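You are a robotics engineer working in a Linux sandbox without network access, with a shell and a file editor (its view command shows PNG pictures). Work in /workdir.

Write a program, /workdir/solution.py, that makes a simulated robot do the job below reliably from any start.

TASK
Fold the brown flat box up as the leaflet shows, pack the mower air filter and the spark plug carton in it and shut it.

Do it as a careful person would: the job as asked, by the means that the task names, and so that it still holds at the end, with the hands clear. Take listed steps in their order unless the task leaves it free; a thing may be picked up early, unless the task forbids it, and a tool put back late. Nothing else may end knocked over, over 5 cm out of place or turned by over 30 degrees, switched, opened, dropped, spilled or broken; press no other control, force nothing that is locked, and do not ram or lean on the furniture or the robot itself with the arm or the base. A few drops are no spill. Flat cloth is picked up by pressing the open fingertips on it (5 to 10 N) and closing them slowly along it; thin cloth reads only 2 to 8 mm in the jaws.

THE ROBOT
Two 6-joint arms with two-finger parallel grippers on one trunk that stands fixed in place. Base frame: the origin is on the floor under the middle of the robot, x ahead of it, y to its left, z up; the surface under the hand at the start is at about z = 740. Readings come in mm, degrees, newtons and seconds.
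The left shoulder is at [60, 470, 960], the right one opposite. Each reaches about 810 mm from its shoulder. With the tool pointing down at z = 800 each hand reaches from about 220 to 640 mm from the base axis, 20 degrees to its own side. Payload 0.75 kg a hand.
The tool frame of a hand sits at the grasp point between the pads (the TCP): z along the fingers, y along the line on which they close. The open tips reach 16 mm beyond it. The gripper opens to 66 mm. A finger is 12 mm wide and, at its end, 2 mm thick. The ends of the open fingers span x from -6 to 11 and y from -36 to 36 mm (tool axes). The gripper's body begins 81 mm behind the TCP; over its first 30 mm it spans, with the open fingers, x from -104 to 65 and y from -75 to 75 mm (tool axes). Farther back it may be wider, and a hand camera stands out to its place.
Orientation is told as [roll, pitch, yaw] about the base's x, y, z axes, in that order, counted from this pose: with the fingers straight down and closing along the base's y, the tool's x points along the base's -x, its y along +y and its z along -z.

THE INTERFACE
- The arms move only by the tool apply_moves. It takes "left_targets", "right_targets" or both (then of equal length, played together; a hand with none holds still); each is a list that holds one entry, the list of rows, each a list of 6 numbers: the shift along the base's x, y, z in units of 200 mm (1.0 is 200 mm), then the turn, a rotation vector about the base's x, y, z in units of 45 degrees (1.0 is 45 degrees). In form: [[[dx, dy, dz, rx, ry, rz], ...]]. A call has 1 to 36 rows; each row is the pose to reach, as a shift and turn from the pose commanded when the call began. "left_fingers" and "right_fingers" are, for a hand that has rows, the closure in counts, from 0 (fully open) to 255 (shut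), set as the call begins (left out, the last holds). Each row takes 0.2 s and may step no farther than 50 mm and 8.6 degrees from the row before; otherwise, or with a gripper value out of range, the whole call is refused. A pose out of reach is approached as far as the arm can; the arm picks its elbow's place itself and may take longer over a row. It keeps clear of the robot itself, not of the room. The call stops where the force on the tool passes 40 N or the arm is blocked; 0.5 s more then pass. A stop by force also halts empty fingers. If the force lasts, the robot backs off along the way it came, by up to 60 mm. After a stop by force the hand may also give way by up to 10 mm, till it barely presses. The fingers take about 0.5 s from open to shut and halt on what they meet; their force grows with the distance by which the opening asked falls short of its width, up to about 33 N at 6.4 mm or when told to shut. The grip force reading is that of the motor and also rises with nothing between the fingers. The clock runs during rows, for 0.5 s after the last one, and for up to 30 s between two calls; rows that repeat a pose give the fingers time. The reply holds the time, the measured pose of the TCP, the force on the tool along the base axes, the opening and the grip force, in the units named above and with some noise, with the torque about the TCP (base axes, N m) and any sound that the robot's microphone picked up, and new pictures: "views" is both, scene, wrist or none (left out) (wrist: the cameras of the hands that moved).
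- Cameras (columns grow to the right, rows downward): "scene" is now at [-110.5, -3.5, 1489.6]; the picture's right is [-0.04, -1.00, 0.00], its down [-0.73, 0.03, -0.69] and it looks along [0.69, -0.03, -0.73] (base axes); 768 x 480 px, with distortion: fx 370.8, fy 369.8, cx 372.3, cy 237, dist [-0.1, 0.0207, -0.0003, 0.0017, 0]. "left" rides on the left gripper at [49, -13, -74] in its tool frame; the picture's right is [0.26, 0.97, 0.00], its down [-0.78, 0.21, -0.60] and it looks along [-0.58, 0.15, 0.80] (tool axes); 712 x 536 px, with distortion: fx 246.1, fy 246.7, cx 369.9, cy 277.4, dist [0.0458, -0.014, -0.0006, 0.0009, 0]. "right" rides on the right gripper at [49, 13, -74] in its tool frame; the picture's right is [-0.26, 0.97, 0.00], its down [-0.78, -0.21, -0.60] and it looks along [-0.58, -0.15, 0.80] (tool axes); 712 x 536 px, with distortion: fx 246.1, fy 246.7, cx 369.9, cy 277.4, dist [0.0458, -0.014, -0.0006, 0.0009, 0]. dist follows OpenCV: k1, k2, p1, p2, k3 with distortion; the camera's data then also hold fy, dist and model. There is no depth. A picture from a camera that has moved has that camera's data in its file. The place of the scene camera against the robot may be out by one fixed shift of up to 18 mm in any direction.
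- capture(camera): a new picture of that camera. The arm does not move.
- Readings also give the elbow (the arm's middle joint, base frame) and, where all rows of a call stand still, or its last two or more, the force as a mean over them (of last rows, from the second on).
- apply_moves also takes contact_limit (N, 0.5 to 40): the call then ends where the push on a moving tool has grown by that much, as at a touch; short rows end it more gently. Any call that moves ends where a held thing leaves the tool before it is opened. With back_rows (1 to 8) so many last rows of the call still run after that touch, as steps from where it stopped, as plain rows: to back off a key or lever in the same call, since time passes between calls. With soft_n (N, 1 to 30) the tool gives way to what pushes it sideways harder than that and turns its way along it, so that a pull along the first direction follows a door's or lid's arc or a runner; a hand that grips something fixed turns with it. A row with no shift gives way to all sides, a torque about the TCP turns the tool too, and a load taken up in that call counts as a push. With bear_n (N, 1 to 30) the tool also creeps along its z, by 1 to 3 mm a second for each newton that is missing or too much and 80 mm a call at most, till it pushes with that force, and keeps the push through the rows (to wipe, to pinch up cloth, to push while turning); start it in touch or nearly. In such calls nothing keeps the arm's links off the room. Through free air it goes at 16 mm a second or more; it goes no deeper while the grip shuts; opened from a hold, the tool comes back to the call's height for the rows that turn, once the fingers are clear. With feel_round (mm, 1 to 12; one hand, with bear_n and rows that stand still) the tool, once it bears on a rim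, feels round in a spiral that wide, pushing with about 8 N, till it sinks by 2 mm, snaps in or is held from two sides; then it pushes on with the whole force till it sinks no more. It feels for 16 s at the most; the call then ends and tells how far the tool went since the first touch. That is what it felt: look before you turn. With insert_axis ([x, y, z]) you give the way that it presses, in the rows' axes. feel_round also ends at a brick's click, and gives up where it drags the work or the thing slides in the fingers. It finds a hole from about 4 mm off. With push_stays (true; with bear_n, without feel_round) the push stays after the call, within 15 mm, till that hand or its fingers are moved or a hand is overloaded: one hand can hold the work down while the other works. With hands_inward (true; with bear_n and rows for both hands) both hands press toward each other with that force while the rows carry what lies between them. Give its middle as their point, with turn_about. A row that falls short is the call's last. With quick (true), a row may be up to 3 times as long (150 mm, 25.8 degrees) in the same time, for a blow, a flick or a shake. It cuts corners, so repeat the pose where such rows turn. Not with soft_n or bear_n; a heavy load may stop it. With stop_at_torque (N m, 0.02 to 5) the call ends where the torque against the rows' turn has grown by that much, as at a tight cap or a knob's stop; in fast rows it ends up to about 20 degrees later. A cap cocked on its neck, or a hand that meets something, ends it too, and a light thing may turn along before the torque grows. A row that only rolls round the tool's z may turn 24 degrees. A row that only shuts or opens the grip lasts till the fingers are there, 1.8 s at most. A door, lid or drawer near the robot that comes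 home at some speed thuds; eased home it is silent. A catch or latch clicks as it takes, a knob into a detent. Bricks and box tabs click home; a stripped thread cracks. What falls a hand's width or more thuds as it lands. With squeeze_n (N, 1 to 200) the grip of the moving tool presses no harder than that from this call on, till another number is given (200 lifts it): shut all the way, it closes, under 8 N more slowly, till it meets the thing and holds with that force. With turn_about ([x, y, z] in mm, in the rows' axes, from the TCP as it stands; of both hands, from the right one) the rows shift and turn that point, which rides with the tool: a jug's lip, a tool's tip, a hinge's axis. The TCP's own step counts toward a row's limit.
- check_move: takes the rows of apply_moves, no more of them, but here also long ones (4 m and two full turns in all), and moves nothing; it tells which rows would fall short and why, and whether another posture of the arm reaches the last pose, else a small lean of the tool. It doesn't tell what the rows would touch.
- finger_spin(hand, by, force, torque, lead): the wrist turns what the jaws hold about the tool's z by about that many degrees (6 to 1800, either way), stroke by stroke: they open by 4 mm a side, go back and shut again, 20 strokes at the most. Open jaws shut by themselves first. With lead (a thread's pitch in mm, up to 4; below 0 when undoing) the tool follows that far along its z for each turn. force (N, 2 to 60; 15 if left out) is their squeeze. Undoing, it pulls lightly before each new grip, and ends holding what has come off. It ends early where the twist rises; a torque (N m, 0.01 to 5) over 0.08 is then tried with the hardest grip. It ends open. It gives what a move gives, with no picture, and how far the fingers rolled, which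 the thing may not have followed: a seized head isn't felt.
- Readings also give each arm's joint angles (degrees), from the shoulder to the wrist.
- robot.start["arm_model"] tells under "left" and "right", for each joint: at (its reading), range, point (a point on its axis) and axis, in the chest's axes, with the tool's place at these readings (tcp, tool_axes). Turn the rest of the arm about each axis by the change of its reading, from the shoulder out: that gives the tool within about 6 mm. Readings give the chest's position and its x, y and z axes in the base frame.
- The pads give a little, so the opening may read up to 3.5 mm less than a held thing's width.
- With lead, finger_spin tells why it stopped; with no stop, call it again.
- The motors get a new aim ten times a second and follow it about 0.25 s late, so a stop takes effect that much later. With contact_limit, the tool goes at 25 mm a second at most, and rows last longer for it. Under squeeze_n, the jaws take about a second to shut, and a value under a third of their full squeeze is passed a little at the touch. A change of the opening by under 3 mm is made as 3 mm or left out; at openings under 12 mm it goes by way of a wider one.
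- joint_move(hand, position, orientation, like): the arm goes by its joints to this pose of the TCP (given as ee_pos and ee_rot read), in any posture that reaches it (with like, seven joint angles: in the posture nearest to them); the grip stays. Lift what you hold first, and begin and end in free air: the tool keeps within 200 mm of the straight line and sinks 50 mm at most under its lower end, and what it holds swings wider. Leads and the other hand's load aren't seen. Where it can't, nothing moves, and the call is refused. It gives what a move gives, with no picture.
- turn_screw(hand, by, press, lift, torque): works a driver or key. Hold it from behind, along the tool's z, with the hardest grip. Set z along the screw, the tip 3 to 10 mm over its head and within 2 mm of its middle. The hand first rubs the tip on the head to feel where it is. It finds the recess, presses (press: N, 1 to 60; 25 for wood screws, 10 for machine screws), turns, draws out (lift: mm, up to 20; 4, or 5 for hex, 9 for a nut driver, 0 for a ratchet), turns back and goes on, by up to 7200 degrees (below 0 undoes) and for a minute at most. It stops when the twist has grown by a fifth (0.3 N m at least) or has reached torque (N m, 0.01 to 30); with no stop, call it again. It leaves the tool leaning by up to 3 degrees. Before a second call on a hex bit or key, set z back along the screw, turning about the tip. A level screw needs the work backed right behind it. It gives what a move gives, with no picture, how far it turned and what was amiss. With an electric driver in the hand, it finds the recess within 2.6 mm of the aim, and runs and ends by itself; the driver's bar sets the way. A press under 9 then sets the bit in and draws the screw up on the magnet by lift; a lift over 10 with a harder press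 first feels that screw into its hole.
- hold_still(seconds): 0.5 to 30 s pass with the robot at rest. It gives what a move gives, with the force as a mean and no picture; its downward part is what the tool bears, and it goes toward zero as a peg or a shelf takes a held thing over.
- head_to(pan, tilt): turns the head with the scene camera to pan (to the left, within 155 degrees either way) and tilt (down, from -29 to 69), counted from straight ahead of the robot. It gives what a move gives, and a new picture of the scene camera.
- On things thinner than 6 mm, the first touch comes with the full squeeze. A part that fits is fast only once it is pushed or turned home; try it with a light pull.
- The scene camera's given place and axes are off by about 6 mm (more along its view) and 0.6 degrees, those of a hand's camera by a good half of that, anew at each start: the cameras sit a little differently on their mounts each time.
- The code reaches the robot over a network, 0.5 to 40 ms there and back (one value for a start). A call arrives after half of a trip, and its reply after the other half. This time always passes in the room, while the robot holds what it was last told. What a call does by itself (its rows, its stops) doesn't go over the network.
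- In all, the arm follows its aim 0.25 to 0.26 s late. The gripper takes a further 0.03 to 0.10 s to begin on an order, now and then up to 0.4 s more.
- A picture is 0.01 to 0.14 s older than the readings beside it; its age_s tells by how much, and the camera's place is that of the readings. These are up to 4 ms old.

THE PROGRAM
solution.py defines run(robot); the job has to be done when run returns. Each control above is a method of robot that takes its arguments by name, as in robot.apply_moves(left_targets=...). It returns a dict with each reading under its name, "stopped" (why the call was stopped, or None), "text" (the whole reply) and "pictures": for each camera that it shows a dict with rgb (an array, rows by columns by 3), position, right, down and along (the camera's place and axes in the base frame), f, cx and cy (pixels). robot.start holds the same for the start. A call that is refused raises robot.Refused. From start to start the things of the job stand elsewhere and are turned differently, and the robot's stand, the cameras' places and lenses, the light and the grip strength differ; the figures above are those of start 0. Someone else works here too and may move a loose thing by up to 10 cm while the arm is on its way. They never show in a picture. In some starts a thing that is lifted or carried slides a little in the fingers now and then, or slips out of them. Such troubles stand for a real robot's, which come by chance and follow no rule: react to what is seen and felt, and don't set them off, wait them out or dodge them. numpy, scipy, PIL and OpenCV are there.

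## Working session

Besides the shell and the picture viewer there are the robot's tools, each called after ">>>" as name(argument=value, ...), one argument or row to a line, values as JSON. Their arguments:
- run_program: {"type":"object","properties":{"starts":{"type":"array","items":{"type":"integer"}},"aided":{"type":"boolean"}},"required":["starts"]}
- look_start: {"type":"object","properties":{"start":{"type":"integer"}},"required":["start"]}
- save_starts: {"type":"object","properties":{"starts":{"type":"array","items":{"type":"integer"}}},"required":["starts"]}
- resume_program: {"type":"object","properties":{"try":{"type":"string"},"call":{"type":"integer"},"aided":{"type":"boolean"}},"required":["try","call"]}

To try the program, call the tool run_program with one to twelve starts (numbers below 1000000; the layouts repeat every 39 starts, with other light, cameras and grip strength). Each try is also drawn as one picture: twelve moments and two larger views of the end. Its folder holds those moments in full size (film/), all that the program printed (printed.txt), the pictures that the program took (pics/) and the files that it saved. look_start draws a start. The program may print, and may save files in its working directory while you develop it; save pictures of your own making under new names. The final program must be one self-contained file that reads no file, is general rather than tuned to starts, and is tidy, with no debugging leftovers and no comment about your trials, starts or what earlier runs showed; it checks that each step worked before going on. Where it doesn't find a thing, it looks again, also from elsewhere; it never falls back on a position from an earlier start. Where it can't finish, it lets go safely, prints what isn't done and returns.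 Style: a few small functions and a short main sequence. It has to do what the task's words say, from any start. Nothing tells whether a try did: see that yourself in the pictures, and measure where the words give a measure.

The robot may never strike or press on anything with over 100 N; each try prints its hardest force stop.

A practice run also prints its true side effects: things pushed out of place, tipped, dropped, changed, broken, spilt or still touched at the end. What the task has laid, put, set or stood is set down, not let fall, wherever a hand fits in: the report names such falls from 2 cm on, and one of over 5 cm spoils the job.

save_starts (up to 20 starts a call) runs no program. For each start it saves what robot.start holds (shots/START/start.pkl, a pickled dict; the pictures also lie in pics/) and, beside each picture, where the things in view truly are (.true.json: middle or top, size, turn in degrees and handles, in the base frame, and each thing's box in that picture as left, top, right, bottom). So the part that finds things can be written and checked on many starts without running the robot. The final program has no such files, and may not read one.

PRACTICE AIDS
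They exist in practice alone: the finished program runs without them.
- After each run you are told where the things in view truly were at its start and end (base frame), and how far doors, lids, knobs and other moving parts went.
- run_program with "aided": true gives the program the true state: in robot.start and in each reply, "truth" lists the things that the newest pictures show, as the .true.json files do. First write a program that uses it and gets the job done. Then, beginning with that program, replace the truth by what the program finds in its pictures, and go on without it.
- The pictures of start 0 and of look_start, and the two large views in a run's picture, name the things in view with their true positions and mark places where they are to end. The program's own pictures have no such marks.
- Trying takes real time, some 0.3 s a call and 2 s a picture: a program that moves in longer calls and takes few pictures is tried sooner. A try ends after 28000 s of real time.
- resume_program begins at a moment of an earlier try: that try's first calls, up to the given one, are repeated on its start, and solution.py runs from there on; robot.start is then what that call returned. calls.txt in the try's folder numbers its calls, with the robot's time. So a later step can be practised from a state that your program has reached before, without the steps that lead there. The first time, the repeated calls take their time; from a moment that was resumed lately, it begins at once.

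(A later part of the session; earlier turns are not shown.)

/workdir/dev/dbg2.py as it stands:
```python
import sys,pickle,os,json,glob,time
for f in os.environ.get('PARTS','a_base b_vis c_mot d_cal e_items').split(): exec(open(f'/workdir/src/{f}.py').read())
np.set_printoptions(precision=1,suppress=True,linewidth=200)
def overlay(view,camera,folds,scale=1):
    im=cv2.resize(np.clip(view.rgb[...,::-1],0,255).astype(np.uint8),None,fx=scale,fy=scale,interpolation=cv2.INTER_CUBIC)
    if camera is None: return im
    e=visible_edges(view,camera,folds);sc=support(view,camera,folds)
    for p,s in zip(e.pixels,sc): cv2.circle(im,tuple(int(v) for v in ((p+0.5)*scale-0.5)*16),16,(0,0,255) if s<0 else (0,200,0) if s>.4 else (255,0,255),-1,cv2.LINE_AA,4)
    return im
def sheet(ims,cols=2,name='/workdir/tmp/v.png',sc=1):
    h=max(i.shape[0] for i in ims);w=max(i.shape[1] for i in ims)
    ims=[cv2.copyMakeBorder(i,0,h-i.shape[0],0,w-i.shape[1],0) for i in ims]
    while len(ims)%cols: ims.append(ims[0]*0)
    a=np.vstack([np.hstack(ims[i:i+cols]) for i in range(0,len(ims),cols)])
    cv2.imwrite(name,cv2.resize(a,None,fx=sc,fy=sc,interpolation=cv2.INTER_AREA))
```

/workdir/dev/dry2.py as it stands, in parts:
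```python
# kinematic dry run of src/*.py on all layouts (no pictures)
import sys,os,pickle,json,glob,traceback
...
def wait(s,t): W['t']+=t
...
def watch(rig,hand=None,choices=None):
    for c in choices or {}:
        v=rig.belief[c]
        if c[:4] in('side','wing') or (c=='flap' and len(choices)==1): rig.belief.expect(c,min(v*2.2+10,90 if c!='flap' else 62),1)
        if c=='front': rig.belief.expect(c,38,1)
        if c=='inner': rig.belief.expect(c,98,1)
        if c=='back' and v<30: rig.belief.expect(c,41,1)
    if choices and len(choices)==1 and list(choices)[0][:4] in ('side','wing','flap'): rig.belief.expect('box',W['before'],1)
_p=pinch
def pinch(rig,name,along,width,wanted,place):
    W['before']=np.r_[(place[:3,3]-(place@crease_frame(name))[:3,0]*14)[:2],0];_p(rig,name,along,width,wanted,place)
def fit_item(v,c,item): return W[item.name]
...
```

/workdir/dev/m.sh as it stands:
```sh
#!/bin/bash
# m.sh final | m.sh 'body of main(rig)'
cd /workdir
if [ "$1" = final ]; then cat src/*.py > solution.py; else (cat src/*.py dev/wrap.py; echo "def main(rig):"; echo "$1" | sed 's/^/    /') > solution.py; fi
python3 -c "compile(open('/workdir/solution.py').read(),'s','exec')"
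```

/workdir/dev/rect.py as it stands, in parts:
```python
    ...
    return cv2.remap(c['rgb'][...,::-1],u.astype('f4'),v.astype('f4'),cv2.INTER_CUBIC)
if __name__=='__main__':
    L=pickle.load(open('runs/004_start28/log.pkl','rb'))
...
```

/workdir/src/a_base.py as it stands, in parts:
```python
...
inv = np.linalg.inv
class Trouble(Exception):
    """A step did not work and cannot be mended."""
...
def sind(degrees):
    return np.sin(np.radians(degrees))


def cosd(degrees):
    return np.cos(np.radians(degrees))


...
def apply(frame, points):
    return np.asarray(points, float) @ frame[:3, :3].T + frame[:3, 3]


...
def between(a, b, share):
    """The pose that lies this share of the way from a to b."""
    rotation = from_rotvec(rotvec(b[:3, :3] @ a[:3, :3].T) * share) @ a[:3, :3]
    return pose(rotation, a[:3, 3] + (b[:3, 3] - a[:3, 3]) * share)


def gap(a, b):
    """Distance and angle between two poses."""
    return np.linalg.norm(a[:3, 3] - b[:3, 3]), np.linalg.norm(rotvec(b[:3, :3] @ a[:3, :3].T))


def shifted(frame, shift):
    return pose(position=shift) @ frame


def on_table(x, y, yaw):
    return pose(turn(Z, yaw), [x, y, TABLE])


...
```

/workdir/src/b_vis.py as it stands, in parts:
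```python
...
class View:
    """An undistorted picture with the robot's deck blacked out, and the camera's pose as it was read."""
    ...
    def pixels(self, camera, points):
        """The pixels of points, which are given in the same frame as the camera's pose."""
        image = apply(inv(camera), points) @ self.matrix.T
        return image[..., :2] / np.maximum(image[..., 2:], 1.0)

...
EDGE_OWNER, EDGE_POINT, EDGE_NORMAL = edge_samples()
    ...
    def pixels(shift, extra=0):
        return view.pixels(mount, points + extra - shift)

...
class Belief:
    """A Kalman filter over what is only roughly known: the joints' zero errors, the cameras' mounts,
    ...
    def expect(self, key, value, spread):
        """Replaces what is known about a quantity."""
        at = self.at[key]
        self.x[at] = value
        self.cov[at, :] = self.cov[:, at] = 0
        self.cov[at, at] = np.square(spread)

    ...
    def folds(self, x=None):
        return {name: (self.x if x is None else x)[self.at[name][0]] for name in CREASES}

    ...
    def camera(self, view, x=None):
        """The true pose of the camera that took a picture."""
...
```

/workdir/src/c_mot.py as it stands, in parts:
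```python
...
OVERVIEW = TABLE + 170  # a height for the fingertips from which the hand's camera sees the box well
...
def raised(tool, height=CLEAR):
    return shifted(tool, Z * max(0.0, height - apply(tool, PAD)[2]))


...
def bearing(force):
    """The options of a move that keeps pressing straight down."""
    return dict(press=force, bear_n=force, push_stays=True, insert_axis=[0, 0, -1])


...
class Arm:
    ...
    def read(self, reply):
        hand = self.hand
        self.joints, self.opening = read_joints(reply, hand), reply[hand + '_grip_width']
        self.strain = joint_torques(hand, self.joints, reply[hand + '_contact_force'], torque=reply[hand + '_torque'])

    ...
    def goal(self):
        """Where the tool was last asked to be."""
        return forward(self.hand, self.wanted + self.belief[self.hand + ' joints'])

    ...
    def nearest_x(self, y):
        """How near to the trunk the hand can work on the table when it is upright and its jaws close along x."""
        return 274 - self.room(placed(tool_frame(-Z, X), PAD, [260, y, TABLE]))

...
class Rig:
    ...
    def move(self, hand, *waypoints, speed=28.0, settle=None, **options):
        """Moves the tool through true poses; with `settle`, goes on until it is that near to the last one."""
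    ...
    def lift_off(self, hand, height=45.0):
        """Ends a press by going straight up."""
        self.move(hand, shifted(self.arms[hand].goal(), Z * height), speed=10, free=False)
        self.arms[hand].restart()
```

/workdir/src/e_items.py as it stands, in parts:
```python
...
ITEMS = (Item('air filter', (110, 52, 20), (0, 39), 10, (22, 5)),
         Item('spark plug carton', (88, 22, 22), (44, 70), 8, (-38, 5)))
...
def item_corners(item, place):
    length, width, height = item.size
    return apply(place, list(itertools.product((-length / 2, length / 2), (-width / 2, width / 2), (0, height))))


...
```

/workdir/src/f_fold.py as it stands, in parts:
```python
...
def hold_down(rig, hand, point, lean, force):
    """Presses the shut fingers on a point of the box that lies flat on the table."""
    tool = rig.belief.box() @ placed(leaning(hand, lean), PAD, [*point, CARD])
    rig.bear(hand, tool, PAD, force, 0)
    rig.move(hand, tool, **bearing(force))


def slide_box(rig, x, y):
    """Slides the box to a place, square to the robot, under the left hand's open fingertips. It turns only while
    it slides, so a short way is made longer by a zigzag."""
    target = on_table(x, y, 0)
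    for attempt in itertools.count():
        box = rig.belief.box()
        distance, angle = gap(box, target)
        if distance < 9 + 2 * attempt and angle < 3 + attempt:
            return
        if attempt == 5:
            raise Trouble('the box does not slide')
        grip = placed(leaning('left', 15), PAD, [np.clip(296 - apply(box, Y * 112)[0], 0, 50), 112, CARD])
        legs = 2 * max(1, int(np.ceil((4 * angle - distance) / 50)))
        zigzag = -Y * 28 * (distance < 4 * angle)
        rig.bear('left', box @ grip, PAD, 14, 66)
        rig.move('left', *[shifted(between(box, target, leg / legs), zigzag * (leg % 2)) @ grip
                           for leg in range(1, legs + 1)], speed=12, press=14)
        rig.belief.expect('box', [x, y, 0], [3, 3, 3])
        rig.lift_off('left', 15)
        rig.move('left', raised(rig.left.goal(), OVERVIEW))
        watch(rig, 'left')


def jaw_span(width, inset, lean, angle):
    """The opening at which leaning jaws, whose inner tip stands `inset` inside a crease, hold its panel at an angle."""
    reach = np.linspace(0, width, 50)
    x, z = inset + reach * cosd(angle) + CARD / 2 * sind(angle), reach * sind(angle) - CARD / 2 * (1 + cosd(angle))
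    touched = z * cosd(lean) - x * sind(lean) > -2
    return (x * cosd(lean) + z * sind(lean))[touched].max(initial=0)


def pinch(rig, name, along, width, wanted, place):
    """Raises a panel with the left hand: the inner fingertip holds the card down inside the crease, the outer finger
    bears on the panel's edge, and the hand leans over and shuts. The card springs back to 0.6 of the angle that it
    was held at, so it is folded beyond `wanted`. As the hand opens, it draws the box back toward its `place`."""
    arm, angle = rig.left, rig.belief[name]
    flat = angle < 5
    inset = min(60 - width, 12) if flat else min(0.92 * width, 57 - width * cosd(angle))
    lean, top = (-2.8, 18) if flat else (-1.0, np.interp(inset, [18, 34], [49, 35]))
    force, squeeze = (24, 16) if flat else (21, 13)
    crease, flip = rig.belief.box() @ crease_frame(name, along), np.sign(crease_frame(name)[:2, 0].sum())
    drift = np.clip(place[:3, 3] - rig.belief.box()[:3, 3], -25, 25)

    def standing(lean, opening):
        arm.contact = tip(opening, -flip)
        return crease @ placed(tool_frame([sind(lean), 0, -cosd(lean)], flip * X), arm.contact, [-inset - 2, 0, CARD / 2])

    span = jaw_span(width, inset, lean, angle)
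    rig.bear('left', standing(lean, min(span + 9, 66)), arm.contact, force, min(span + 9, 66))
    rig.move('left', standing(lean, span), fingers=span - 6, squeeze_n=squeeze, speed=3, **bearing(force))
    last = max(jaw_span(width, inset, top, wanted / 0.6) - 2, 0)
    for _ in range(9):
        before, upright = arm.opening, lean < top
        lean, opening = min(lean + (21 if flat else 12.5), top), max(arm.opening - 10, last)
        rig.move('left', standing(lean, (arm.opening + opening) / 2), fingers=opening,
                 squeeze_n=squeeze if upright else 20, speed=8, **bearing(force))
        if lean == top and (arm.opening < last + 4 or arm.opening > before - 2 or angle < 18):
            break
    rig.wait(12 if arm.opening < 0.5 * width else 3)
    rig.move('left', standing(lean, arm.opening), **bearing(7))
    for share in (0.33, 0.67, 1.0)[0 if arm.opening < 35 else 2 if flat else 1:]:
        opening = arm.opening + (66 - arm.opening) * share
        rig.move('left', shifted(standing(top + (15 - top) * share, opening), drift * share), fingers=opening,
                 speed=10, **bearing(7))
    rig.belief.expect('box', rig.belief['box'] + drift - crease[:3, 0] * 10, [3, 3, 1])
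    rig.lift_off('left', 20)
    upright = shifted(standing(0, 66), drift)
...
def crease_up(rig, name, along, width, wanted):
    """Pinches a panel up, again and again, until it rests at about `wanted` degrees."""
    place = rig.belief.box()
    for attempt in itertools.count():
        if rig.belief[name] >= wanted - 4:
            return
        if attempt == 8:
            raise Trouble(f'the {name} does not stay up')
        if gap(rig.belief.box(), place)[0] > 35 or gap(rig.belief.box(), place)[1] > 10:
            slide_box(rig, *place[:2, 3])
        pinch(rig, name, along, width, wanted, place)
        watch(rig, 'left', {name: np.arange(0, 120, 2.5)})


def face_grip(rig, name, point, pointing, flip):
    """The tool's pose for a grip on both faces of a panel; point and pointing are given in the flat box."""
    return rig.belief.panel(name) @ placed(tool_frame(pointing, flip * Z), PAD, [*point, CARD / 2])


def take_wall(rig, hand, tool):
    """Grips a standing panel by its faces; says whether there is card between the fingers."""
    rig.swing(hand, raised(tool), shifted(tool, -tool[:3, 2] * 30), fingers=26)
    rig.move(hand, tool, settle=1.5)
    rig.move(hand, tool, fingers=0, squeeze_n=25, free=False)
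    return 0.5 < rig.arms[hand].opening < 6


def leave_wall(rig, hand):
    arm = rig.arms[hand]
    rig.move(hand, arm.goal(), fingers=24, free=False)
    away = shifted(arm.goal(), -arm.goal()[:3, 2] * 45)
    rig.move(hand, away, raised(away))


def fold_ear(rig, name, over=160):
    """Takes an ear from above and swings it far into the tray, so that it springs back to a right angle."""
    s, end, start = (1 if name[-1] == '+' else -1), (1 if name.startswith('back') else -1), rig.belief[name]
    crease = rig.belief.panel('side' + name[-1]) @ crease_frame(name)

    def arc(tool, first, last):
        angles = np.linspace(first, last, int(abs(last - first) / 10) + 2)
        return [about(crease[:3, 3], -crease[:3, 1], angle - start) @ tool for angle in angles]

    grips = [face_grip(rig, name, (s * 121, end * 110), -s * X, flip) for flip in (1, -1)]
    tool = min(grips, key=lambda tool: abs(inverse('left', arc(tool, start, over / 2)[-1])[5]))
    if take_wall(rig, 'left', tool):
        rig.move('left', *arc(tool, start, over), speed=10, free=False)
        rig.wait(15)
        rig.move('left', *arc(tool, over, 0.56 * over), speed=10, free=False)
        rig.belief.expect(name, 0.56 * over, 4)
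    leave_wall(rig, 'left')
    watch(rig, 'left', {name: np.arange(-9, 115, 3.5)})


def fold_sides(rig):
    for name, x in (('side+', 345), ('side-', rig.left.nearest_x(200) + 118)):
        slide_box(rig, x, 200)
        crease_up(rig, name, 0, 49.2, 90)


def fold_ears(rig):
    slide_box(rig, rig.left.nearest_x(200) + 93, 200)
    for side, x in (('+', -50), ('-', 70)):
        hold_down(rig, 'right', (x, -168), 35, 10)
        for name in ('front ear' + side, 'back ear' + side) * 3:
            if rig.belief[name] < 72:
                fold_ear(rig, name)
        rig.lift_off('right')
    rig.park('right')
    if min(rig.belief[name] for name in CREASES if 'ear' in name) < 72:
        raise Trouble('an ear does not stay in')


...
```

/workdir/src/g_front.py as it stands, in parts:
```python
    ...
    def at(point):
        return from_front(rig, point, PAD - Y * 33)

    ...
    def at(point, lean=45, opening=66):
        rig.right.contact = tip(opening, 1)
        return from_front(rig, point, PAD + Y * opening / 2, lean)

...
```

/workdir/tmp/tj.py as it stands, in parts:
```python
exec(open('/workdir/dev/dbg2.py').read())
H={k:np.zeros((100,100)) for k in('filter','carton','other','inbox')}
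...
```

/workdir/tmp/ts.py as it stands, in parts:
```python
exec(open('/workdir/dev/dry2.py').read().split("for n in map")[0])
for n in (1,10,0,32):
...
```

```bash
cd /workdir; python3 - <<'E'
import re
p='src/f_fold.py';s=open(p).read()
a=s.index('def slide_box');b=s.index('def jaw_span')
c=s.index('def face_grip');d=s.index('def fold_ear(')
grips=s[c:d]
s=s[:c]+s[d:]
new=grips+'''def drag_box(rig, target):
    """Drags the flat box under the left fingertips. That does not turn it."""
    box = rig.belief.box()
    way = (target - box)[:3, 3]
    hold_down(rig, 'left', (np.clip(296 - apply(box, Y * 112)[0], 0, 50), 112), 15, 12)
    rig.move('left', shifted(rig.left.goal(), way), speed=10, **bearing(12))
    rig.belief.expect('box', rig.belief['box'] + way, [3, 3, 2])
    rig.lift_off('left')


def steer_box(rig, target):
    """Takes the box by its far side wall and slides it, square to the robot."""
    box, tool = rig.belief.box(), face_grip(rig, 'side+', (121, 15), [-cosd(15), -sind(15), 0], -1)
    if take_wall(rig, 'left', tool):
        rig.move('left', *[between(box, target, share) @ inv(box) @ tool for share in (0.25, 0.5, 0.75, 1)],
                 speed=12, settle=2.0)
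        rig.belief.expect('box', [*target[:2, 3], 0], [3, 3, 2])
    leave_wall(rig, 'left')


def slide_box(rig, x, y):
    """Slides the box to a place. It is turned square as soon as it has a wall to be held by."""
    walled = rig.belief['side+'] > 55
    target = on_table(x, y, 0 if walled else rig.belief['box'][2])
    for attempt in itertools.count():
        distance, angle = gap(rig.belief.box(), target)
        if distance < (9 if walled else 18) + 2 * attempt and (angle < 3 + attempt or not walled):
            return
        if attempt == 5:
            raise Trouble('the box does not slide')
        (steer_box if walled else drag_box)(rig, target)
        rig.move('left', raised(rig.left.goal(), OVERVIEW))
        watch(rig, 'left')


'''
a=s.index('def slide_box');b=s.index('def jaw_span')
s=s[:a]+new+s[b:]
old=s[s.index("    last = max(jaw_span"):s.index("    rig.wait(12 if")]
s=s.replace(old,'''    last = jaw_span(width, inset, top, min(wanted / 0.6, 124 if inset < 30 else 180)) - 2
    for _ in range(9):
        before, upright = arm.opening, lean < top
        lean = min(lean + (21 if flat else 12.5), top)
        opening = max(before - 10, last, jaw_span(width, inset, lean, 85 + lean) if upright else 0)
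        rig.move('left', standing(lean, (before + opening) / 2), fingers=opening,
                 squeeze_n=squeeze if upright else 20, speed=8, **bearing(force))
        if lean == top and (arm.opening < last + 3 or angle < 18 or (arm.opening > before - 2 and not upright)):
            break
''')
s=s.replace("force, squeeze = (24, 16) if flat else (21, 13)","force, squeeze = (24, 16) if flat else (21 if inset < 30 else 25, 13)")
old=s[s.index("def fold_sides"):s.index("def fold_ears")]
s=s.replace(old,'''def fold_sides(rig):
    """The box is first brought near enough, but not toward the leaflet that stands behind it."""
    x = rig.belief['box'][0]
    depth = apply(rig.belief.box(), EDGE_POINT)[:, 0].max() - x
    for name, x in (('side+', max(486 - depth, min(x, 345))), ('side-', rig.left.nearest_x(200) + 118)):
        slide_box(rig, x, 200)
        crease_up(rig, name, 0, 49.2, 90)


''')
s=s.replace("    place = rig.belief.box()\n    for attempt in itertools.count():\n        if rig.belief[name] >= wanted - 4:\n            return\n        if attempt == 8:","    place = rig.belief.box()\n    for attempt in itertools.count():\n        if rig.belief[name] >= wanted - 4:\n            return\n        if attempt == 10:")
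open(p,'w').write(s)
p='dev/dry2.py';s=open(p).read()
s=s.replace("[:2],0];_p(","[:2],rig.belief['box'][2]];_p(")
open(p,'w').write(s)
E
sed -n '/^def pinch/,/^def fold_ear(/p' src/f_fold.py; time python3 dev/dry2.py
```

```text
def pinch(rig, name, along, width, wanted, place):
    """Raises a panel with the left hand: the inner fingertip holds the card down inside the crease, the outer finger
    bears on the panel's edge, and the hand leans over and shuts. The card springs back to 0.6 of the angle that it
    was held at, so it is folded beyond `wanted`. As the hand opens, it draws the box back toward its `place`."""
    arm, angle = rig.left, rig.belief[name]
    flat = angle < 5
    inset = min(60 - width, 12) if flat else min(0.92 * width, 57 - width * cosd(angle))
    lean, top = (-2.8, 18) if flat else (-1.0, np.interp(inset, [18, 34], [49, 35]))
    force, squeeze = (24, 16) if flat else (21 if inset < 30 else 25, 13)
    crease, flip = rig.belief.box() @ crease_frame(name, along), np.sign(crease_frame(name)[:2, 0].sum())
    drift = np.clip(place[:3, 3] - rig.belief.box()[:3, 3], -25, 25)

    def standing(lean, opening):
        arm.contact = tip(opening, -flip)
        return crease @ placed(tool_frame([sind(lean), 0, -cosd(lean)], flip * X), arm.contact, [-inset - 2, 0, CARD / 2])

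    span = jaw_span(width, inset, lean, angle)
    rig.bear('left', standing(lean, min(span + 9, 66)), arm.contact, force, min(span + 9, 66))
    rig.move('left', standing(lean, span), fingers=span - 6, squeeze_n=squeeze, speed=3, **bearing(force))
    last = jaw_span(width, inset, top, min(wanted / 0.6, 124 if inset < 30 else 180)) - 2
    for _ in range(9):
        before, upright = arm.opening, lean < top
        lean = min(lean + (21 if flat else 12.5), top)
        opening = max(before - 10, last, jaw_span(width, inset, lean, 85 + lean) if upright else 0)
        rig.move('left', standing(lean, (before + opening) / 2), fingers=opening,
                 squeeze_n=squeeze if upright else 20, speed=8, **bearing(force))
        if lean == top and (arm.opening < last + 3 or angle < 18 or (arm.opening > before - 2 and not upright)):
            break
    rig.wait(12 if arm.opening < 0.5 * width else 3)
    rig.move('left', standing(lean, arm.opening), **bearing(7))
    for share in (0.33, 0.67, 1.0)[0 if arm.opening < 35 else 2 if flat else 1:]:
        opening = arm.opening + (66 - arm.opening) * share
        rig.move('left', shifted(standing(top + (15 - top) * share, opening), drift * share), fingers=opening,
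                 speed=10, **bearing(7))
    rig.belief.expect('box', rig.belief['box'] + drift - crease[:3, 0] * 10, [3, 3, 1])
    rig.lift_off('left', 20)
    upright = shifted(standing(0, 66), drift)
    rig.move('left', raised(upright), raised(shifted(upright, crease[:3, 0] * (inset - 60)), OVERVIEW))


def crease_up(rig, name, along, width, wanted):
    """Pinches a panel up, again and again, until it rests at about `wanted` degrees."""
    place = rig.belief.box()
    for attempt in itertools.count():
        if rig.belief[name] >= wanted - 4:
            return
        if attempt == 10:
            raise Trouble(f'the {name} does not stay up')
        if gap(rig.belief.box(), place)[0] > 35 or gap(rig.belief.box(), place)[1] > 10:
            slide_box(rig, *place[:2, 3])
        pinch(rig, name, along, width, wanted, place)
        watch(rig, 'left', {name: np.arange(0, 120, 2.5)})


def fold_ear(rig, name, over=160):
3 1203 drag
6 1203 drag
12 1201 drag
16 1200 drag
18 1177 drag
19 1230 drag
29 108 TROUBLE the left arm cannot follow its path at [405. 157. 765.] fold_sides>crease_up>pinch>pinch
real	0m59.524s
user	0m59.325s
sys	0m0.182s
```

```bash
cd /workdir; python3 - <<'E'
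p='src/f_fold.py';s=open(p).read()
old=s[s.index("def fold_sides"):s.index("def fold_ears")]
s=s.replace(old,'''def fold_sides(rig):
    """The box is first brought into reach: not toward the leaflet behind it, and not so that the pinching hand
    would lean along its own forearm."""
    x, _, yaw = rig.belief['box']
    depth = apply(rig.belief.box(), EDGE_POINT)[:, 0].max() - x
    slide_box(rig, max(486 - depth, min(x, 345)), 200 + 3.3 * min(yaw, 0))
    crease_up(rig, 'side+', 0, 49.2, 90)
    slide_box(rig, rig.left.nearest_x(200) + 118, 200)
    crease_up(rig, 'side-', 0, 49.2, 90)


''')
old=s[s.index("def crease_up"):s.index("def fold_ear(")]
s=s.replace(old,'''def crease_up(rig, name, along, width, wanted):
    """Pinches a panel up, again and again, until it rests at about `wanted` degrees. The card springs back to 0.6 of
    the angle that it was held at."""
    place, over = rig.belief.box(), wanted / 0.6
    for attempt in itertools.count():
        angle = rig.belief[name]
        if angle >= wanted - 4:
            return
        if attempt == 10:
            raise Trouble(f'the {name} does not stay up')
        if gap(rig.belief.box(), place)[0] > 35 or gap(rig.belief.box(), place)[1] > 10:
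            slide_box(rig, *place[:2, 3])
        pinch(rig, name, along, width, over, place)
        watch(rig, 'left', {name: np.arange(0, 120, 2.5)})
        over += 5 * (angle > 0.7 * wanted)


''')
s=s.replace('''def pinch(rig, name, along, width, wanted, place):
    """Raises a panel with the left hand: the inner fingertip holds the card down inside the crease, the outer finger
    bears on the panel's edge, and the hand leans over and shuts. The card springs back to 0.6 of the angle that it
    was held at, so it is folded beyond `wanted`. As the hand opens, it draws the box back toward its `place`."""''',
'''def pinch(rig, name, along, width, over, place):
    """Raises a panel toward the angle `over`: the left hand's inner fingertip holds the card down inside the crease,
    the outer finger bears on the panel's edge, and the hand leans over and shuts. As the hand opens, it draws the
    box back toward its `place`."""''')
s=s.replace("min(wanted / 0.6, 124 if","min(over, 124 if")
open(p,'w').write(s)
E
python3 dev/dry2.py 29 30; python3 - <<'E'
import json
for n in range(39):
    T={t['name']:t for t in json.load(open(f'/workdir/shots/{n}/pics/000_scene.true.json'))['things']}
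    b=T['brown flat box'];print(n,[round(v) for v in b['centre'][:2]],round(b['yaw']),end=' | ')
E
cat > dev/v2.py <<'E'
# v2.py run idx... : overlays of log.pkl entries (suffix b = before, n = none)
exec(open('/workdir/dev/dbg2.py').read())
def entries(run):
    L=pickle.load(open(glob.glob(f'/workdir/runs/{run}*/log.pkl')[0],'rb'))
    for e in L:
        p=e['reply']['pictures'][e['camera']];p['rgb']=cv2.imdecode(p['rgb'],1)
    return L
def belief_of(e,k='after'):
    b=Belief();b.x,b.cov=(v.copy() for v in e[k]);return b
if __name__=='__main__' and len(sys.argv)>2:
    L=entries(sys.argv[1]);ims=[]
    for a in sys.argv[2:]:
        e=L[int(a.rstrip('bn'))];v=View(e['camera'],e['reply']);b=belief_of(e,'before' if a[-1]=='b' else 'after')
        im=overlay(v,None if a[-1]=='n' else inv(b.box())@b.camera(v),b.folds())
        if e.get('place') is not None and a[-1]!='n':
            it=[i for i in ITEMS if i.name==e['item']][0]
            for p in v.pixels(b.camera(v),item_corners(it,e['place'])): cv2.circle(im,tuple(int(x) for x in p),2,(255,255,0),-1)
        cv2.putText(im,a,(5,20),0,0.7,(255,255,255),2);ims.append(im)
    sheet(ims,int(os.environ.get('C',2)),sc=float(os.environ.get('S',1)))
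E
cat > dev/l2.sh <<'E'
#!/bin/bash
# l2.sh run [all]: short log
f=$(ls -d /workdir/runs/$1*/log.txt)
for g in $f; do echo "== $g"; if [ -n "$2" ]; then sed -n "/$2/,/${3:-ZZZZ}/p" $g | sed 's/\. / /g;s/\.\]/]/g;s/  */ /g' | cut -c1-200; else grep -v '^  [lr] \|^    \|^  File' $g | sed 's/  */ /g;s/ cpu.*//;s/STATE before/>/;s/ real.*//' | cut -c1-200; fi; done
E
chmod +x dev/l2.sh; dev/m.sh "load_state(rig,'055_start19',179)
crease_up(rig,'side+',0,49.2,90)
slide_box(rig, rig.left.nearest_x(200) + 118, 200)
crease_up(rig,'side-',0,49.2,90)
steps(rig,fold_ears)"; python3 dev/v2.py 055_start19 20 21 22 23
```

```text
29 82 TROUBLE the left arm cannot follow its path at [439.  26. 761.] fold_sides>crease_up>pinch>pinch>bear
0 [329, 146] 19 | 1 [383, 195] 2 | 2 [392, 81] 23 | 3 [431, 70] 29 | 4 [303, 89] 20 | 5 [342, 196] 29 | 6 [339, 129] 35 | 7 [391, 110] 2 | 8 [399, 126] -10 | 9 [319, 85] 27 | 10 [430, 237] 14 | 11 [352, 88] -5 | 12 [361, 162] 6 | 13 [418, 196] 9 | 14 [354, 114] -15 | 15 [408, 246] 16 | 16 [450, 197] 11 | 17 [436, 63] -1 | 18 [360, 61] -1 | 19 [455, 212] 11 | 20 [346, 64] 17 | 21 [462, 165] -8 | 22 [399, 81] 12 | 23 [391, 222] 2 | 24 [422, 206] 17 | 25 [381, 101] 18 | 26 [327, 145] 28 | 27 [436, 105] 3 | 28 [420, 160] 4 | 29 [385, 104] -33 | 30 [331, 191] -19 | 31 [261, 80] 10 | 32 [351, -9] 22 | 33 [381, 98] 7 | 34 [285, 38] -14 | 35 [399, 118] -10 | 36 [414, 175] 6 | 37 [445, 82] -4 | 38 [349, 74] 15 | 
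```

View /workdir/tmp/v.png

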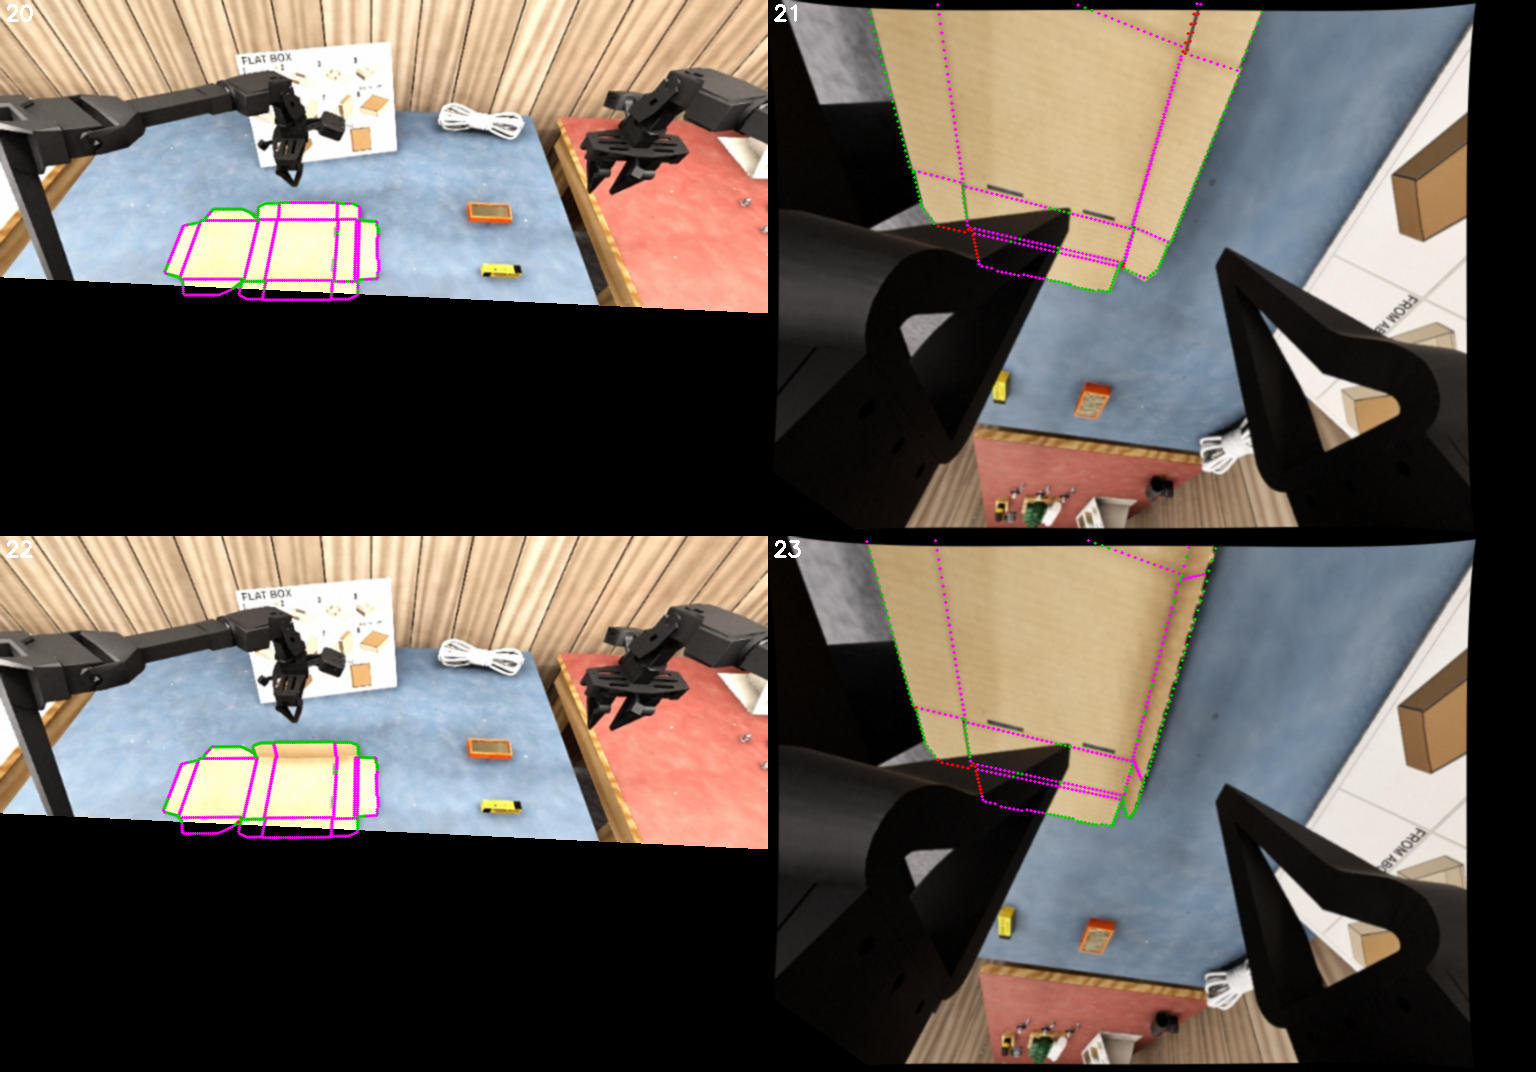

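>>> resume_program(
  try="055_start19",
  call=179,
  aided=true,
)

```text
start 19: the program ran to its end; ended at 822 s after 261 calls; force stops 0; side effects: none; picture: runs/056_start19/film.png
truly, at the start (base frame, mm): brown flat box middle [455.0, 212.0, 741.0], turned 11.0 degrees; mower air filter middle [493.0, -66.0, 750.0], turned 143.0 degrees; brown flat box inside top [455.0, 214.0, 743.0], turned 11.0 degrees; spark plug carton middle [347.0, -91.0, 751.0], turned -104.0 degrees; brown flat box back wall middle [434.0, 317.0, 741.0], turned to -0.0 degrees (shut 90.0, open 0.0); brown flat box left back ear middle [321.0, 293.0, 741.0], turned to 0.0 degrees (shut 90.0, open 0.0); brown flat box lid middle [414.0, 416.0, 741.0], turned to 0.0 degrees (shut 90.0, open 0.0); brown flat box left front ear middle [363.0, 84.0, 741.0], turned to -0.0 degrees (shut 90.0, open 0.0); brown flat box left lid wing middle [310.0, 398.0, 741.0], turned to 0.0 degrees (shut 90.0, open 0.0); brown flat box right back ear middle [548.0, 339.0, 741.0], turned to 0.0 degrees (shut 90.0, open 0.0); brown flat box left side middle [341.0, 189.0, 741.0], turned to 0.0 degrees (shut 90.0, open 0.0); brown flat box inner wall middle [488.0, 54.0, 741.0], turned to 0.0 degrees (shut 90.0, open 0.0); brown flat box right lid wing middle [517.0, 440.0, 741.0], turned to 0.0 degrees (shut 90.0, open 0.0); brown flat box wall top middle [482.0, 81.0, 741.0], turned to -0.0 degrees (shut 90.0, open 0.0); brown flat box front wall middle [476.0, 108.0, 741.0], turned to -0.0 degrees (shut 90.0, open 0.0); brown flat box right side middle [569.0, 236.0, 741.0], turned to 0.0 degrees (shut 90.0, open 0.0)
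truly, at the end (base frame, mm): brown flat box middle [399.0, 192.0, 742.0], turned -1.0 degrees; mower air filter middle [488.0, -284.0, 750.0], turned 90.0 degrees; brown flat box inside top [399.0, 194.0, 743.0], turned -1.0 degrees; spark plug carton middle [306.0, -286.0, 751.0], turned 90.0 degrees; brown flat box left side middle [311.0, 194.0, 766.0], turned to 97.2 degrees (shut 90.0, open 0.0); brown flat box left front ear middle [288.0, 96.0, 768.0], turned to -45.0 degrees (shut 90.0, open 0.0); brown flat box left back ear middle [294.0, 292.0, 768.0], turned to -45.1 degrees (shut 90.0, open 0.0); brown flat box front wall middle [397.0, 86.0, 742.0], turned to 0.1 degrees (shut 90.0, open 0.0); brown flat box back wall middle [402.0, 299.0, 741.0], turned to -0.0 degrees (shut 90.0, open 0.0); brown flat box right side middle [494.0, 190.0, 766.0], turned to 83.4 degrees (shut 90.0, open 0.0); brown flat box wall top middle [397.0, 58.0, 742.0], turned to -0.0 degrees (shut 90.0, open 0.0); brown flat box right front ear middle [493.0, 83.0, 766.0], turned to -2.8 degrees (shut 90.0, open 0.0); brown flat box right back ear middle [497.0, 296.0, 766.0], turned to -2.8 degrees (shut 90.0, open 0.0); brown flat box inner wall middle [396.0, 31.0, 742.0], turned to -0.0 degrees (shut 90.0, open 0.0); brown flat box left lid wing middle [298.0, 405.0, 742.0], turned to 0.2 degrees (shut 90.0, open 0.0); brown flat box lid middle [404.0, 400.0, 741.0], turned to 0.0 degrees (shut 90.0, open 0.0)
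truly, parts that move: brown flat box back wall turns from 90 (shut) to 0 (open) degrees: -0 at the start, -0 to 0.5 on the way, -0 at the end; brown flat box left back ear turns from 90 (shut) to 0 (open) degrees: 0 at the start, -78.8 to 0.7 on the way, -45.1 at the end; brown flat box lid turns from 90 (shut) to 0 (open) degrees: 0 at the start, -0.1 to 0.1 on the way, 0 at the end; brown flat box left front ear turns from 90 (shut) to 0 (open) degrees: -0 at the start, -78.8 to 0.4 on the way, -45 at the end; brown flat box left lid wing turns from 90 (shut) to 0 (open) degrees: 0 at the start, 0 to 0.2 on the way, 0.2 at the end; brown flat box right back ear turns from 90 (shut) to 0 (open) degrees: 0 at the start, -13.1 to 0 on the way, -2.8 at the end; brown flat box left side turns from 90 (shut) to 0 (open) degrees: 0 at the start, 0 to 162.9 on the way, 97.2 at the end; brown flat box inner wall turns from 90 (shut) to 0 (open) degrees: 0 at the start, 0 to 0 on the way, -0 at the end
FAILED Trouble('the side- does not stay up')
```

```bash
cd /workdir; dev/l2.sh 056 | head -50; dev/l2.sh 056 'STATE' 'pinch side-' | head -60
```

```text
== /workdir/runs/056_start19/log.txt
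> pinch side+ 0 49.2 150.0 call 179 clock 317.8
LOOK [0, 1] ok 166/2 170/18 [338.1 197.8 3.6] side+=84 | TRUE B[343, 198, 742]3
> pinch side+ 0 49.2 155.0 call 200 clock 357.4
STOP stopped in row 1 (left hand): the held thing left the tool; the commanded pose is now the measured one
LOOK [2, 3] ok 160/2 152/18 [325.1 195.4 3.8] side+=85 | TRUE B[330, 196, 742]3
> pinch side+ 0 49.2 160.0 call 220 clock 397.1
STOP stopped in row 3 (left hand): the held thing left the tool; the commanded pose is now the measured one
STOP stopped in row 1 (left hand): the held thing left the tool; the commanded pose is now the measured one
LOOK [4, 5] ok 125/17 88/49 [315. 199. 5.4] side+=97 | TRUE B[311, 199, 742]3 !!side+=84
> slide_box 390.4736294795645 200 call 243 clock 440.9
LOOK [6, 7] ok 203/1 78/43 [389.3 197.1 0.1] | TRUE B[394, 197, 742]0 !!side+=84
> pinch side- 0 49.2 150.0 call 253 clock 456.0
LOOK [8, 9] BAD 157/13 94/80 [403.6 196.1 0.5] side-=-1 | TRUE B[399, 197, 742]0 !!side+=84
LOOK [8, 9] BAD 146/13 95/81 [403.8 196. 0.6] side-=-0 | TRUE B[399, 197, 742]0 !!side+=84
LOOK [10, 11] ok 175/4 162/104 [400.2 196.2 1.9] side+=96 side-=-2 | TRUE B[399, 197, 742]0 !!side-=5 !!side+=84
> pinch side- 0 49.2 150.0 call 269 clock 483.8
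LOOK [12, 13] BAD 185/6 86/89 [409.6 196.1 2.4] side-=-1 | TRUE B[408, 196, 742]1 !!side+=84
LOOK [12, 13] BAD 185/6 84/91 [409.7 196. 2.5] side-=-1 | TRUE B[408, 196, 742]1 !!side+=84
LOOK [14, 15] ok 183/3 174/104 [409. 196.1 2.5] side-=2 | TRUE B[408, 196, 742]1 !!side+=84
> pinch side- 0 49.2 150.0 call 285 clock 513.9
LOOK [16, 17] BAD 182/6 92/90 [407.3 193.7 1.8] side+=94 side-=6 | TRUE B[406, 194, 741]1 !!side-=12 !!side+=84
LOOK [16, 17] BAD 174/9 96/86 [407.8 193.7 1.4] side-=1 | TRUE B[406, 194, 741]1 !!side-=12 !!side+=84
LOOK [18, 19] ok 177/4 179/95 [405.8 194. 2.3] side-=9 | TRUE B[406, 194, 741]1 !!side+=84
> pinch side- 0 49.2 150.0 call 302 clock 544.1
LOOK [20, 21] ok 184/7 98/84 [410.9 194.9 1.9] side-=22 | TRUE B[408, 195, 742]2 !!side-=32 !!side+=84
> pinch side- 0 49.2 150.0 call 319 clock 575.2
LOOK [22, 23] ok 267/10 141/37 [405.7 191.5 2.6] side-=65 | TRUE B[405, 192, 742]1 !!side-=74 !!side+=84
> pinch side- 0 49.2 150.0 call 337 clock 615.3
STOP stopped in row 1 (left hand): the held thing left the tool; the commanded pose is now the measured one
LOOK [24, 25] ok 201/28 153/31 [405.4 194.9 1.6] side-=81 | TRUE B[403, 195, 742]1 !!side-=89 !!front ear-=-20 !!back ear-=-20 !!side+=84
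> pinch side- 0 49.2 155.0 call 359 clock 657.7
LOOK [26, 27] ok 200/30 138/36 [400.6 195.3 0.9] side-=83 | TRUE B[398, 196, 742]0 !!side-=94 !!front ear-=-38 !!back ear-=-38 !!side+=84
> pinch side- 0 49.2 160.0 call 379 clock 698.2
LOOK [28, 29] ok 179/31 138/29 [400.1 193.1 0.6] side-=84 | TRUE B[398, 193, 742]0 !!side-=94 !!front ear-=-39 !!back ear-=-39 !!side+=84
> pinch side- 0 49.2 165.0 call 398 clock 738.5
LOOK [30, 31] ok 190/28 139/30 [400.9 192.1 0.3] side-=84 | TRUE B[399, 192, 742]0 !!side-=96 !!front ear-=-44 !!back ear-=-44 !!side+=84
> pinch side- 0 49.2 170.0 call 418 clock 779.0
LOOK [32, 33] ok 190/27 151/28 [401.6 191.9 -0.8] side-=84 | TRUE B[399, 192, 742]-1 !!side-=97 !!front ear-=-45 !!back ear-=-45 !!side+=83
Traceback (most recent call last):
<run_path>.Trouble: the side- does not stay up

> end call 439 clock 821.0
PEEK [34] 
== /workdir/runs/056_start19/log.txt
STATE before pinch side+ 0 49.2 150.0 call 179 clock 317.8 real 0
 l [43 2 35] [109 2 34] e [-3 2 2] P 0 F [-0 -1 3] w 65.9 t 320 B[347, 199, 742]4 F[488, -284, 750]90 C[306, -286, 751]90 side+=76.8 front ear+=-1.3 back ear+=-1.2
 l [47 -0 9] [113 -0 8] e [ 1 -0 0] P 0 F [-0 0 2] w 65.9 t 324 
 l [45 1 4] [111 1 2] e [-1 1 1] P 0 F [-4 3 6] w 65.9 t 325 B[347, 199, 741]4
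 l [45 1 4] [111 1 2] e [-1 1 1] P 25 F [ 2 -1 22] w 65.9 t 327 
 l [46 1 4] [97 1 3] e [-3 1 1] P 25 F [ 0 -1 19] w 51.0 t 328 B[348, 199, 741]4 side+=78.4
 l [46 1 4] [96 1 14] e [0 1 1] P 25 F [-1 0 26] w 50.5 t 330 side+=91.9
 l [46 0 4] [89 0 24] e [-1 0 0] P 25 F [-8 0 26] w 46.5 t 331 side+=106.3
 l [52 -1 4] [85 -2 29] e [ 4 -1 -0] P 25 F [-9 6 30] w 41.9 t 333 B[351, 198, 741]4 side+=115.9
 l [55 -1 4] [80 -1 23] e [ 6 -1 -2] P 25 F [-7 5 30] w 31.4 t 334 side+=127.2
 l [58 -1 4] [77 -1 19] e [ 9 -1 -1] P 25 F [ 1 2 24] w 23.7 t 335 side+=137.9 front ear+=-6.1 back ear+=-6.1
 l [56 -0 5] [75 -0 20] e [ 9 -0 1] P 7 F [ 4 -1 8] w 23.7 t 349 B[349, 199, 741]4 side+=137.3 front ear+=-7.3 back ear+=-7.3
 l [54 -0 5] [87 -1 24] e [ 7 -0 1] P 7 F [-5 6 11] w 37.4 t 351 B[347, 199, 741]3 side+=110.4 front ear+=-0.3 back ear+=-0.3
 l [52 -1 4] [103 -1 26] e [ 5 -1 1] P 7 F [-1 3 7] w 55.7 t 352 B[345, 198, 741]3 side+=83.2
 l [50 -1 4] [113 -1 22] e [ 3 -1 1] P 7 F [-4 4 10] w 65.2 t 353 B[344, 198, 741]3 side+=82.6
 l [59 -0 20] [122 -0 38] e [ 2 -0 -3] P 0 F [ 0 -0 -5] w 65.7 t 355 B[343, 198, 742]3
 l [ 41 -0 175] [107 0 175] e [-0 0 5] P 0 F [ 0 -0 -4] w 65.7 t 357 
LOOK [0, 1] ok 166/2 170/18 [338.1 197.8 3.6] side+=84 | TRUE B[343, 198, 742]3 cpu 1.3
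STATE before pinch side+ 0 49.2 155.0 call 200 clock 357.4 real 46
 l [47 -1 35] [107 -1 34] e [ 1 -1 2] P 0 F [ 2 -2 3] w 60.8 t 361 
 l [46 -0 11] [107 -0 9] e [ 0 -0 2] P 0 F [2 0 3] w 60.8 t 363 
 l [45 1 4] [106 1 2] e [-0 1 1] P 0 F [0 1 9] w 60.8 t 364 B[343, 198, 741]3
 l [46 0 4] [106 1 3] e [-1 1 1] P 25 F [ 6 -6 23] w 60.6 t 366 
 l [46 1 4] [93 1 3] e [-2 1 1] P 25 F [ 4 -4 18] w 47.0 t 367 B[343, 199, 741]3 side+=87.9
 l [46 1 4] [94 1 14] e [0 1 1] P 25 F [ 1 -2 26] w 49.8 t 369 side+=92.9
 l [45 1 4] [88 0 24] e [-2 1 1] P 25 F [-5 -3 25] w 46.8 t 370 side+=106.1
 l [48 -0 4] [82 -1 29] e [ 1 -0 -0] P 25 F [-10 5 29] w 42.1 t 372 B[345, 198, 741]3 side+=116.6
 l [52 -0 4] [77 -1 23] e [ 3 -0 -2] P 25 F [-6 2 27] w 31.4 t 373 side+=129.3
 l [58 -0 4] [75 -0 17] e [ 9 0 -1] P 25 F [-0 2 27] w 21.6 t 374 side+=139.6 front ear+=-9.7 back ear+=-9.7
STOP stopped in row 1 (left hand): the held thing left the tool; the commanded pose is now the measured one
 l [52 -0 5] [69 0 17] e [6 0 1] P 7 F [ 1 4 10] w 20.9 t 389 B[336, 197, 741]4 side+=136.6 front ear+=-5.7 back ear+=-5.7
 l [51 -1 5] [81 -1 22] e [ 3 -1 1] P 7 F [-1 5 9] w 35.1 t 390 B[335, 197, 741]4 side+=107.1 front ear+=-0.5 back ear+=-0.5
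 l [48 -2 4] [99 -2 25] e [-1 -2 1] P 7 F [ 0 0 10] w 55.2 t 392 B[332, 196, 741]4 side+=84.0
 l [45 -1 4] [109 -1 20] e [-5 -1 0] P 7 F [-3 5 8] w 65.8 t 393 B[330, 196, 741]3
 l [52 -2 23] [116 -1 39] e [-3 -2 -1] P 0 F [ 1 -1 -4] w 65.9 t 395 B[330, 196, 742]3
 l [ 44 -2 175] [110 -2 175] e [ 3 -2 5] P 0 F [ 0 0 -4] w 65.9 t 397 
LOOK [2, 3] ok 160/2 152/18 [325.1 195.4 3.8] side+=85 | TRUE B[330, 196, 742]3 cpu 1.4
STATE before pinch side+ 0 49.2 160.0 call 220 clock 397.1 real 88
 l [43 -0 37] [102 -0 36] e [-3 -0 4] P 0 F [ 1 -1 3] w 59.1 t 401 
 l [46 -0 9] [105 -1 8] e [-0 -0 0] P 0 F [-4 5 2] w 59.1 t 404 
 l [47 -0 4] [106 -0 3] e [ 1 -0 1] P 0 F [-5 4 4] w 59.2 t 405 
 l [47 -0 4] [106 -0 3] e [ 1 -0 1] P 25 F [ 3 -4 24] w 59.1 t 407 B[330, 196, 741]3
 l [48 -0 4] [93 -0 3] e [-1 -0 1] P 25 F [ 4 -5 17] w 45.6 t 408 B[331, 196, 741]4 side+=88.8
 l [47 -0 4] [95 -0 14] e [ 1 -0 1] P 25 F [-0 -2 26] w 49.6 t 410 B[330, 196, 741]3 side+=91.8
 l [47 -0 4] [90 -0 24] e [ 0 -0 0] P 25 F [-9 -1 26] w 46.8 t 411 B[331, 196, 741]3 side+=105.3
 l [53 -1 4] [86 -1 29] e [ 5 -1 -1] P 25 F [-10 4 29] w 41.9 t 413 B[335, 195, 741]3 side+=115.1
 l [57 -1 4] [82 -1 24] e [ 8 -1 -1] P 25 F [-6 4 29] w 31.8 t 415 B[335, 196, 741]3 side+=125.4
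 l [61 -1 4] [78 -1 18] e [12 -1 -1] P 25 F [-1 4 28] w 21.8 t 416 side+=138.9 front ear+=-8.3 back ear+=-8.2
STOP stopped in row 3 (left hand): the held thing left the tool; the commanded pose is now the measured one
STOP stopped in row 1 (left hand): the held thing left the tool; the commanded pose is now the measured one
 l [57 2 4] [70 2 14] e [ 9 2 -1] P 25 F [11 -4 18] w 16.4 t 418 B[314, 198, 741]3 side+=119.7 front ear+=-2.8 back ear+=-2.9
 l [54 3 5] [67 3 15] e [8 3 1] P 7 F [ 6 -0 9] w 16.9 t 432 B[311, 198, 741]3 side+=118.6
 l [51 2 5] [79 2 20] e [-1 2 1] P 7 F [-5 2 10] w 32.6 t 434 B[308, 197, 741]2 side+=94.5
 l [52 5 4] [103 5 23] e [-6 4 0] P 7 F [-5 2 6] w 54.6 t 436 B[308, 199, 742]3 side+=84.4
 l [54 6 4] [118 6 19] e [-9 4 -0] P 7 F [-7 4 9] w 65.8 t 437 B[311, 199, 741]3
 l [51 5 25] [115 5 40] e [-4 5 0] P 0 F [-1 -0 -4] w 65.7 t 438 B[311, 199, 742]3
 l [ 41 -4 176] [107 -4 176] e [-0 -4 6] P 0 F [ 0 1 -5] w 65.7 t 441 
LOOK [4, 5] ok 125/17 88/49 [315 199 5.4] side+=97 | TRUE B[311, 199, 742]3 !!side+=84 cpu 1.3
STATE before slide_box 390.4736294795645 200 call 243 clock 440.9 real 134
```

```bash
cd /workdir; python3 dev/v2.py 056_start19 4 5 8 9 22 23; tail -5 runs/054_start4/log.txt | cut -c1-300; grep -h "side+=" runs/04[1-3]*/log.txt | grep -o "side[+-]=[0-9.]*" | uniq | tail -8
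```

```text
PEEK 16  1134.2 [426.0, 45.0, 741.0] 0 t0 back=87.6 lid=94.8 flap=84.9 side+=89.6 side-=89.6
l tips [  6.1 126.   84.6] z [  0.4 -40.6 -40.4] err [ 2.2 -0.   0.5] P 0 F [ 7. -2. -4.] w 0.0 5.5 t 1136.2 
r tips [   7.2 -204.   133.4] [   6.9 -141.9  154. ] z [  0.5  18.1 -54.4] err [3.  2.  2.5] P 0 F [ 6.  6. -1.] w 65.5 0.1 t 1140.5 
PEEK 17  1140.5 [426.0, 44.0, 742.0] 0 t0 
PEEK 18  1140.5 [426.0, 44.0, 742.0] 0 t0 
side+=89
side-=89
side+=88.9
side-=88.9
side+=88.9
side-=88.9
side+=89
side-=89
```

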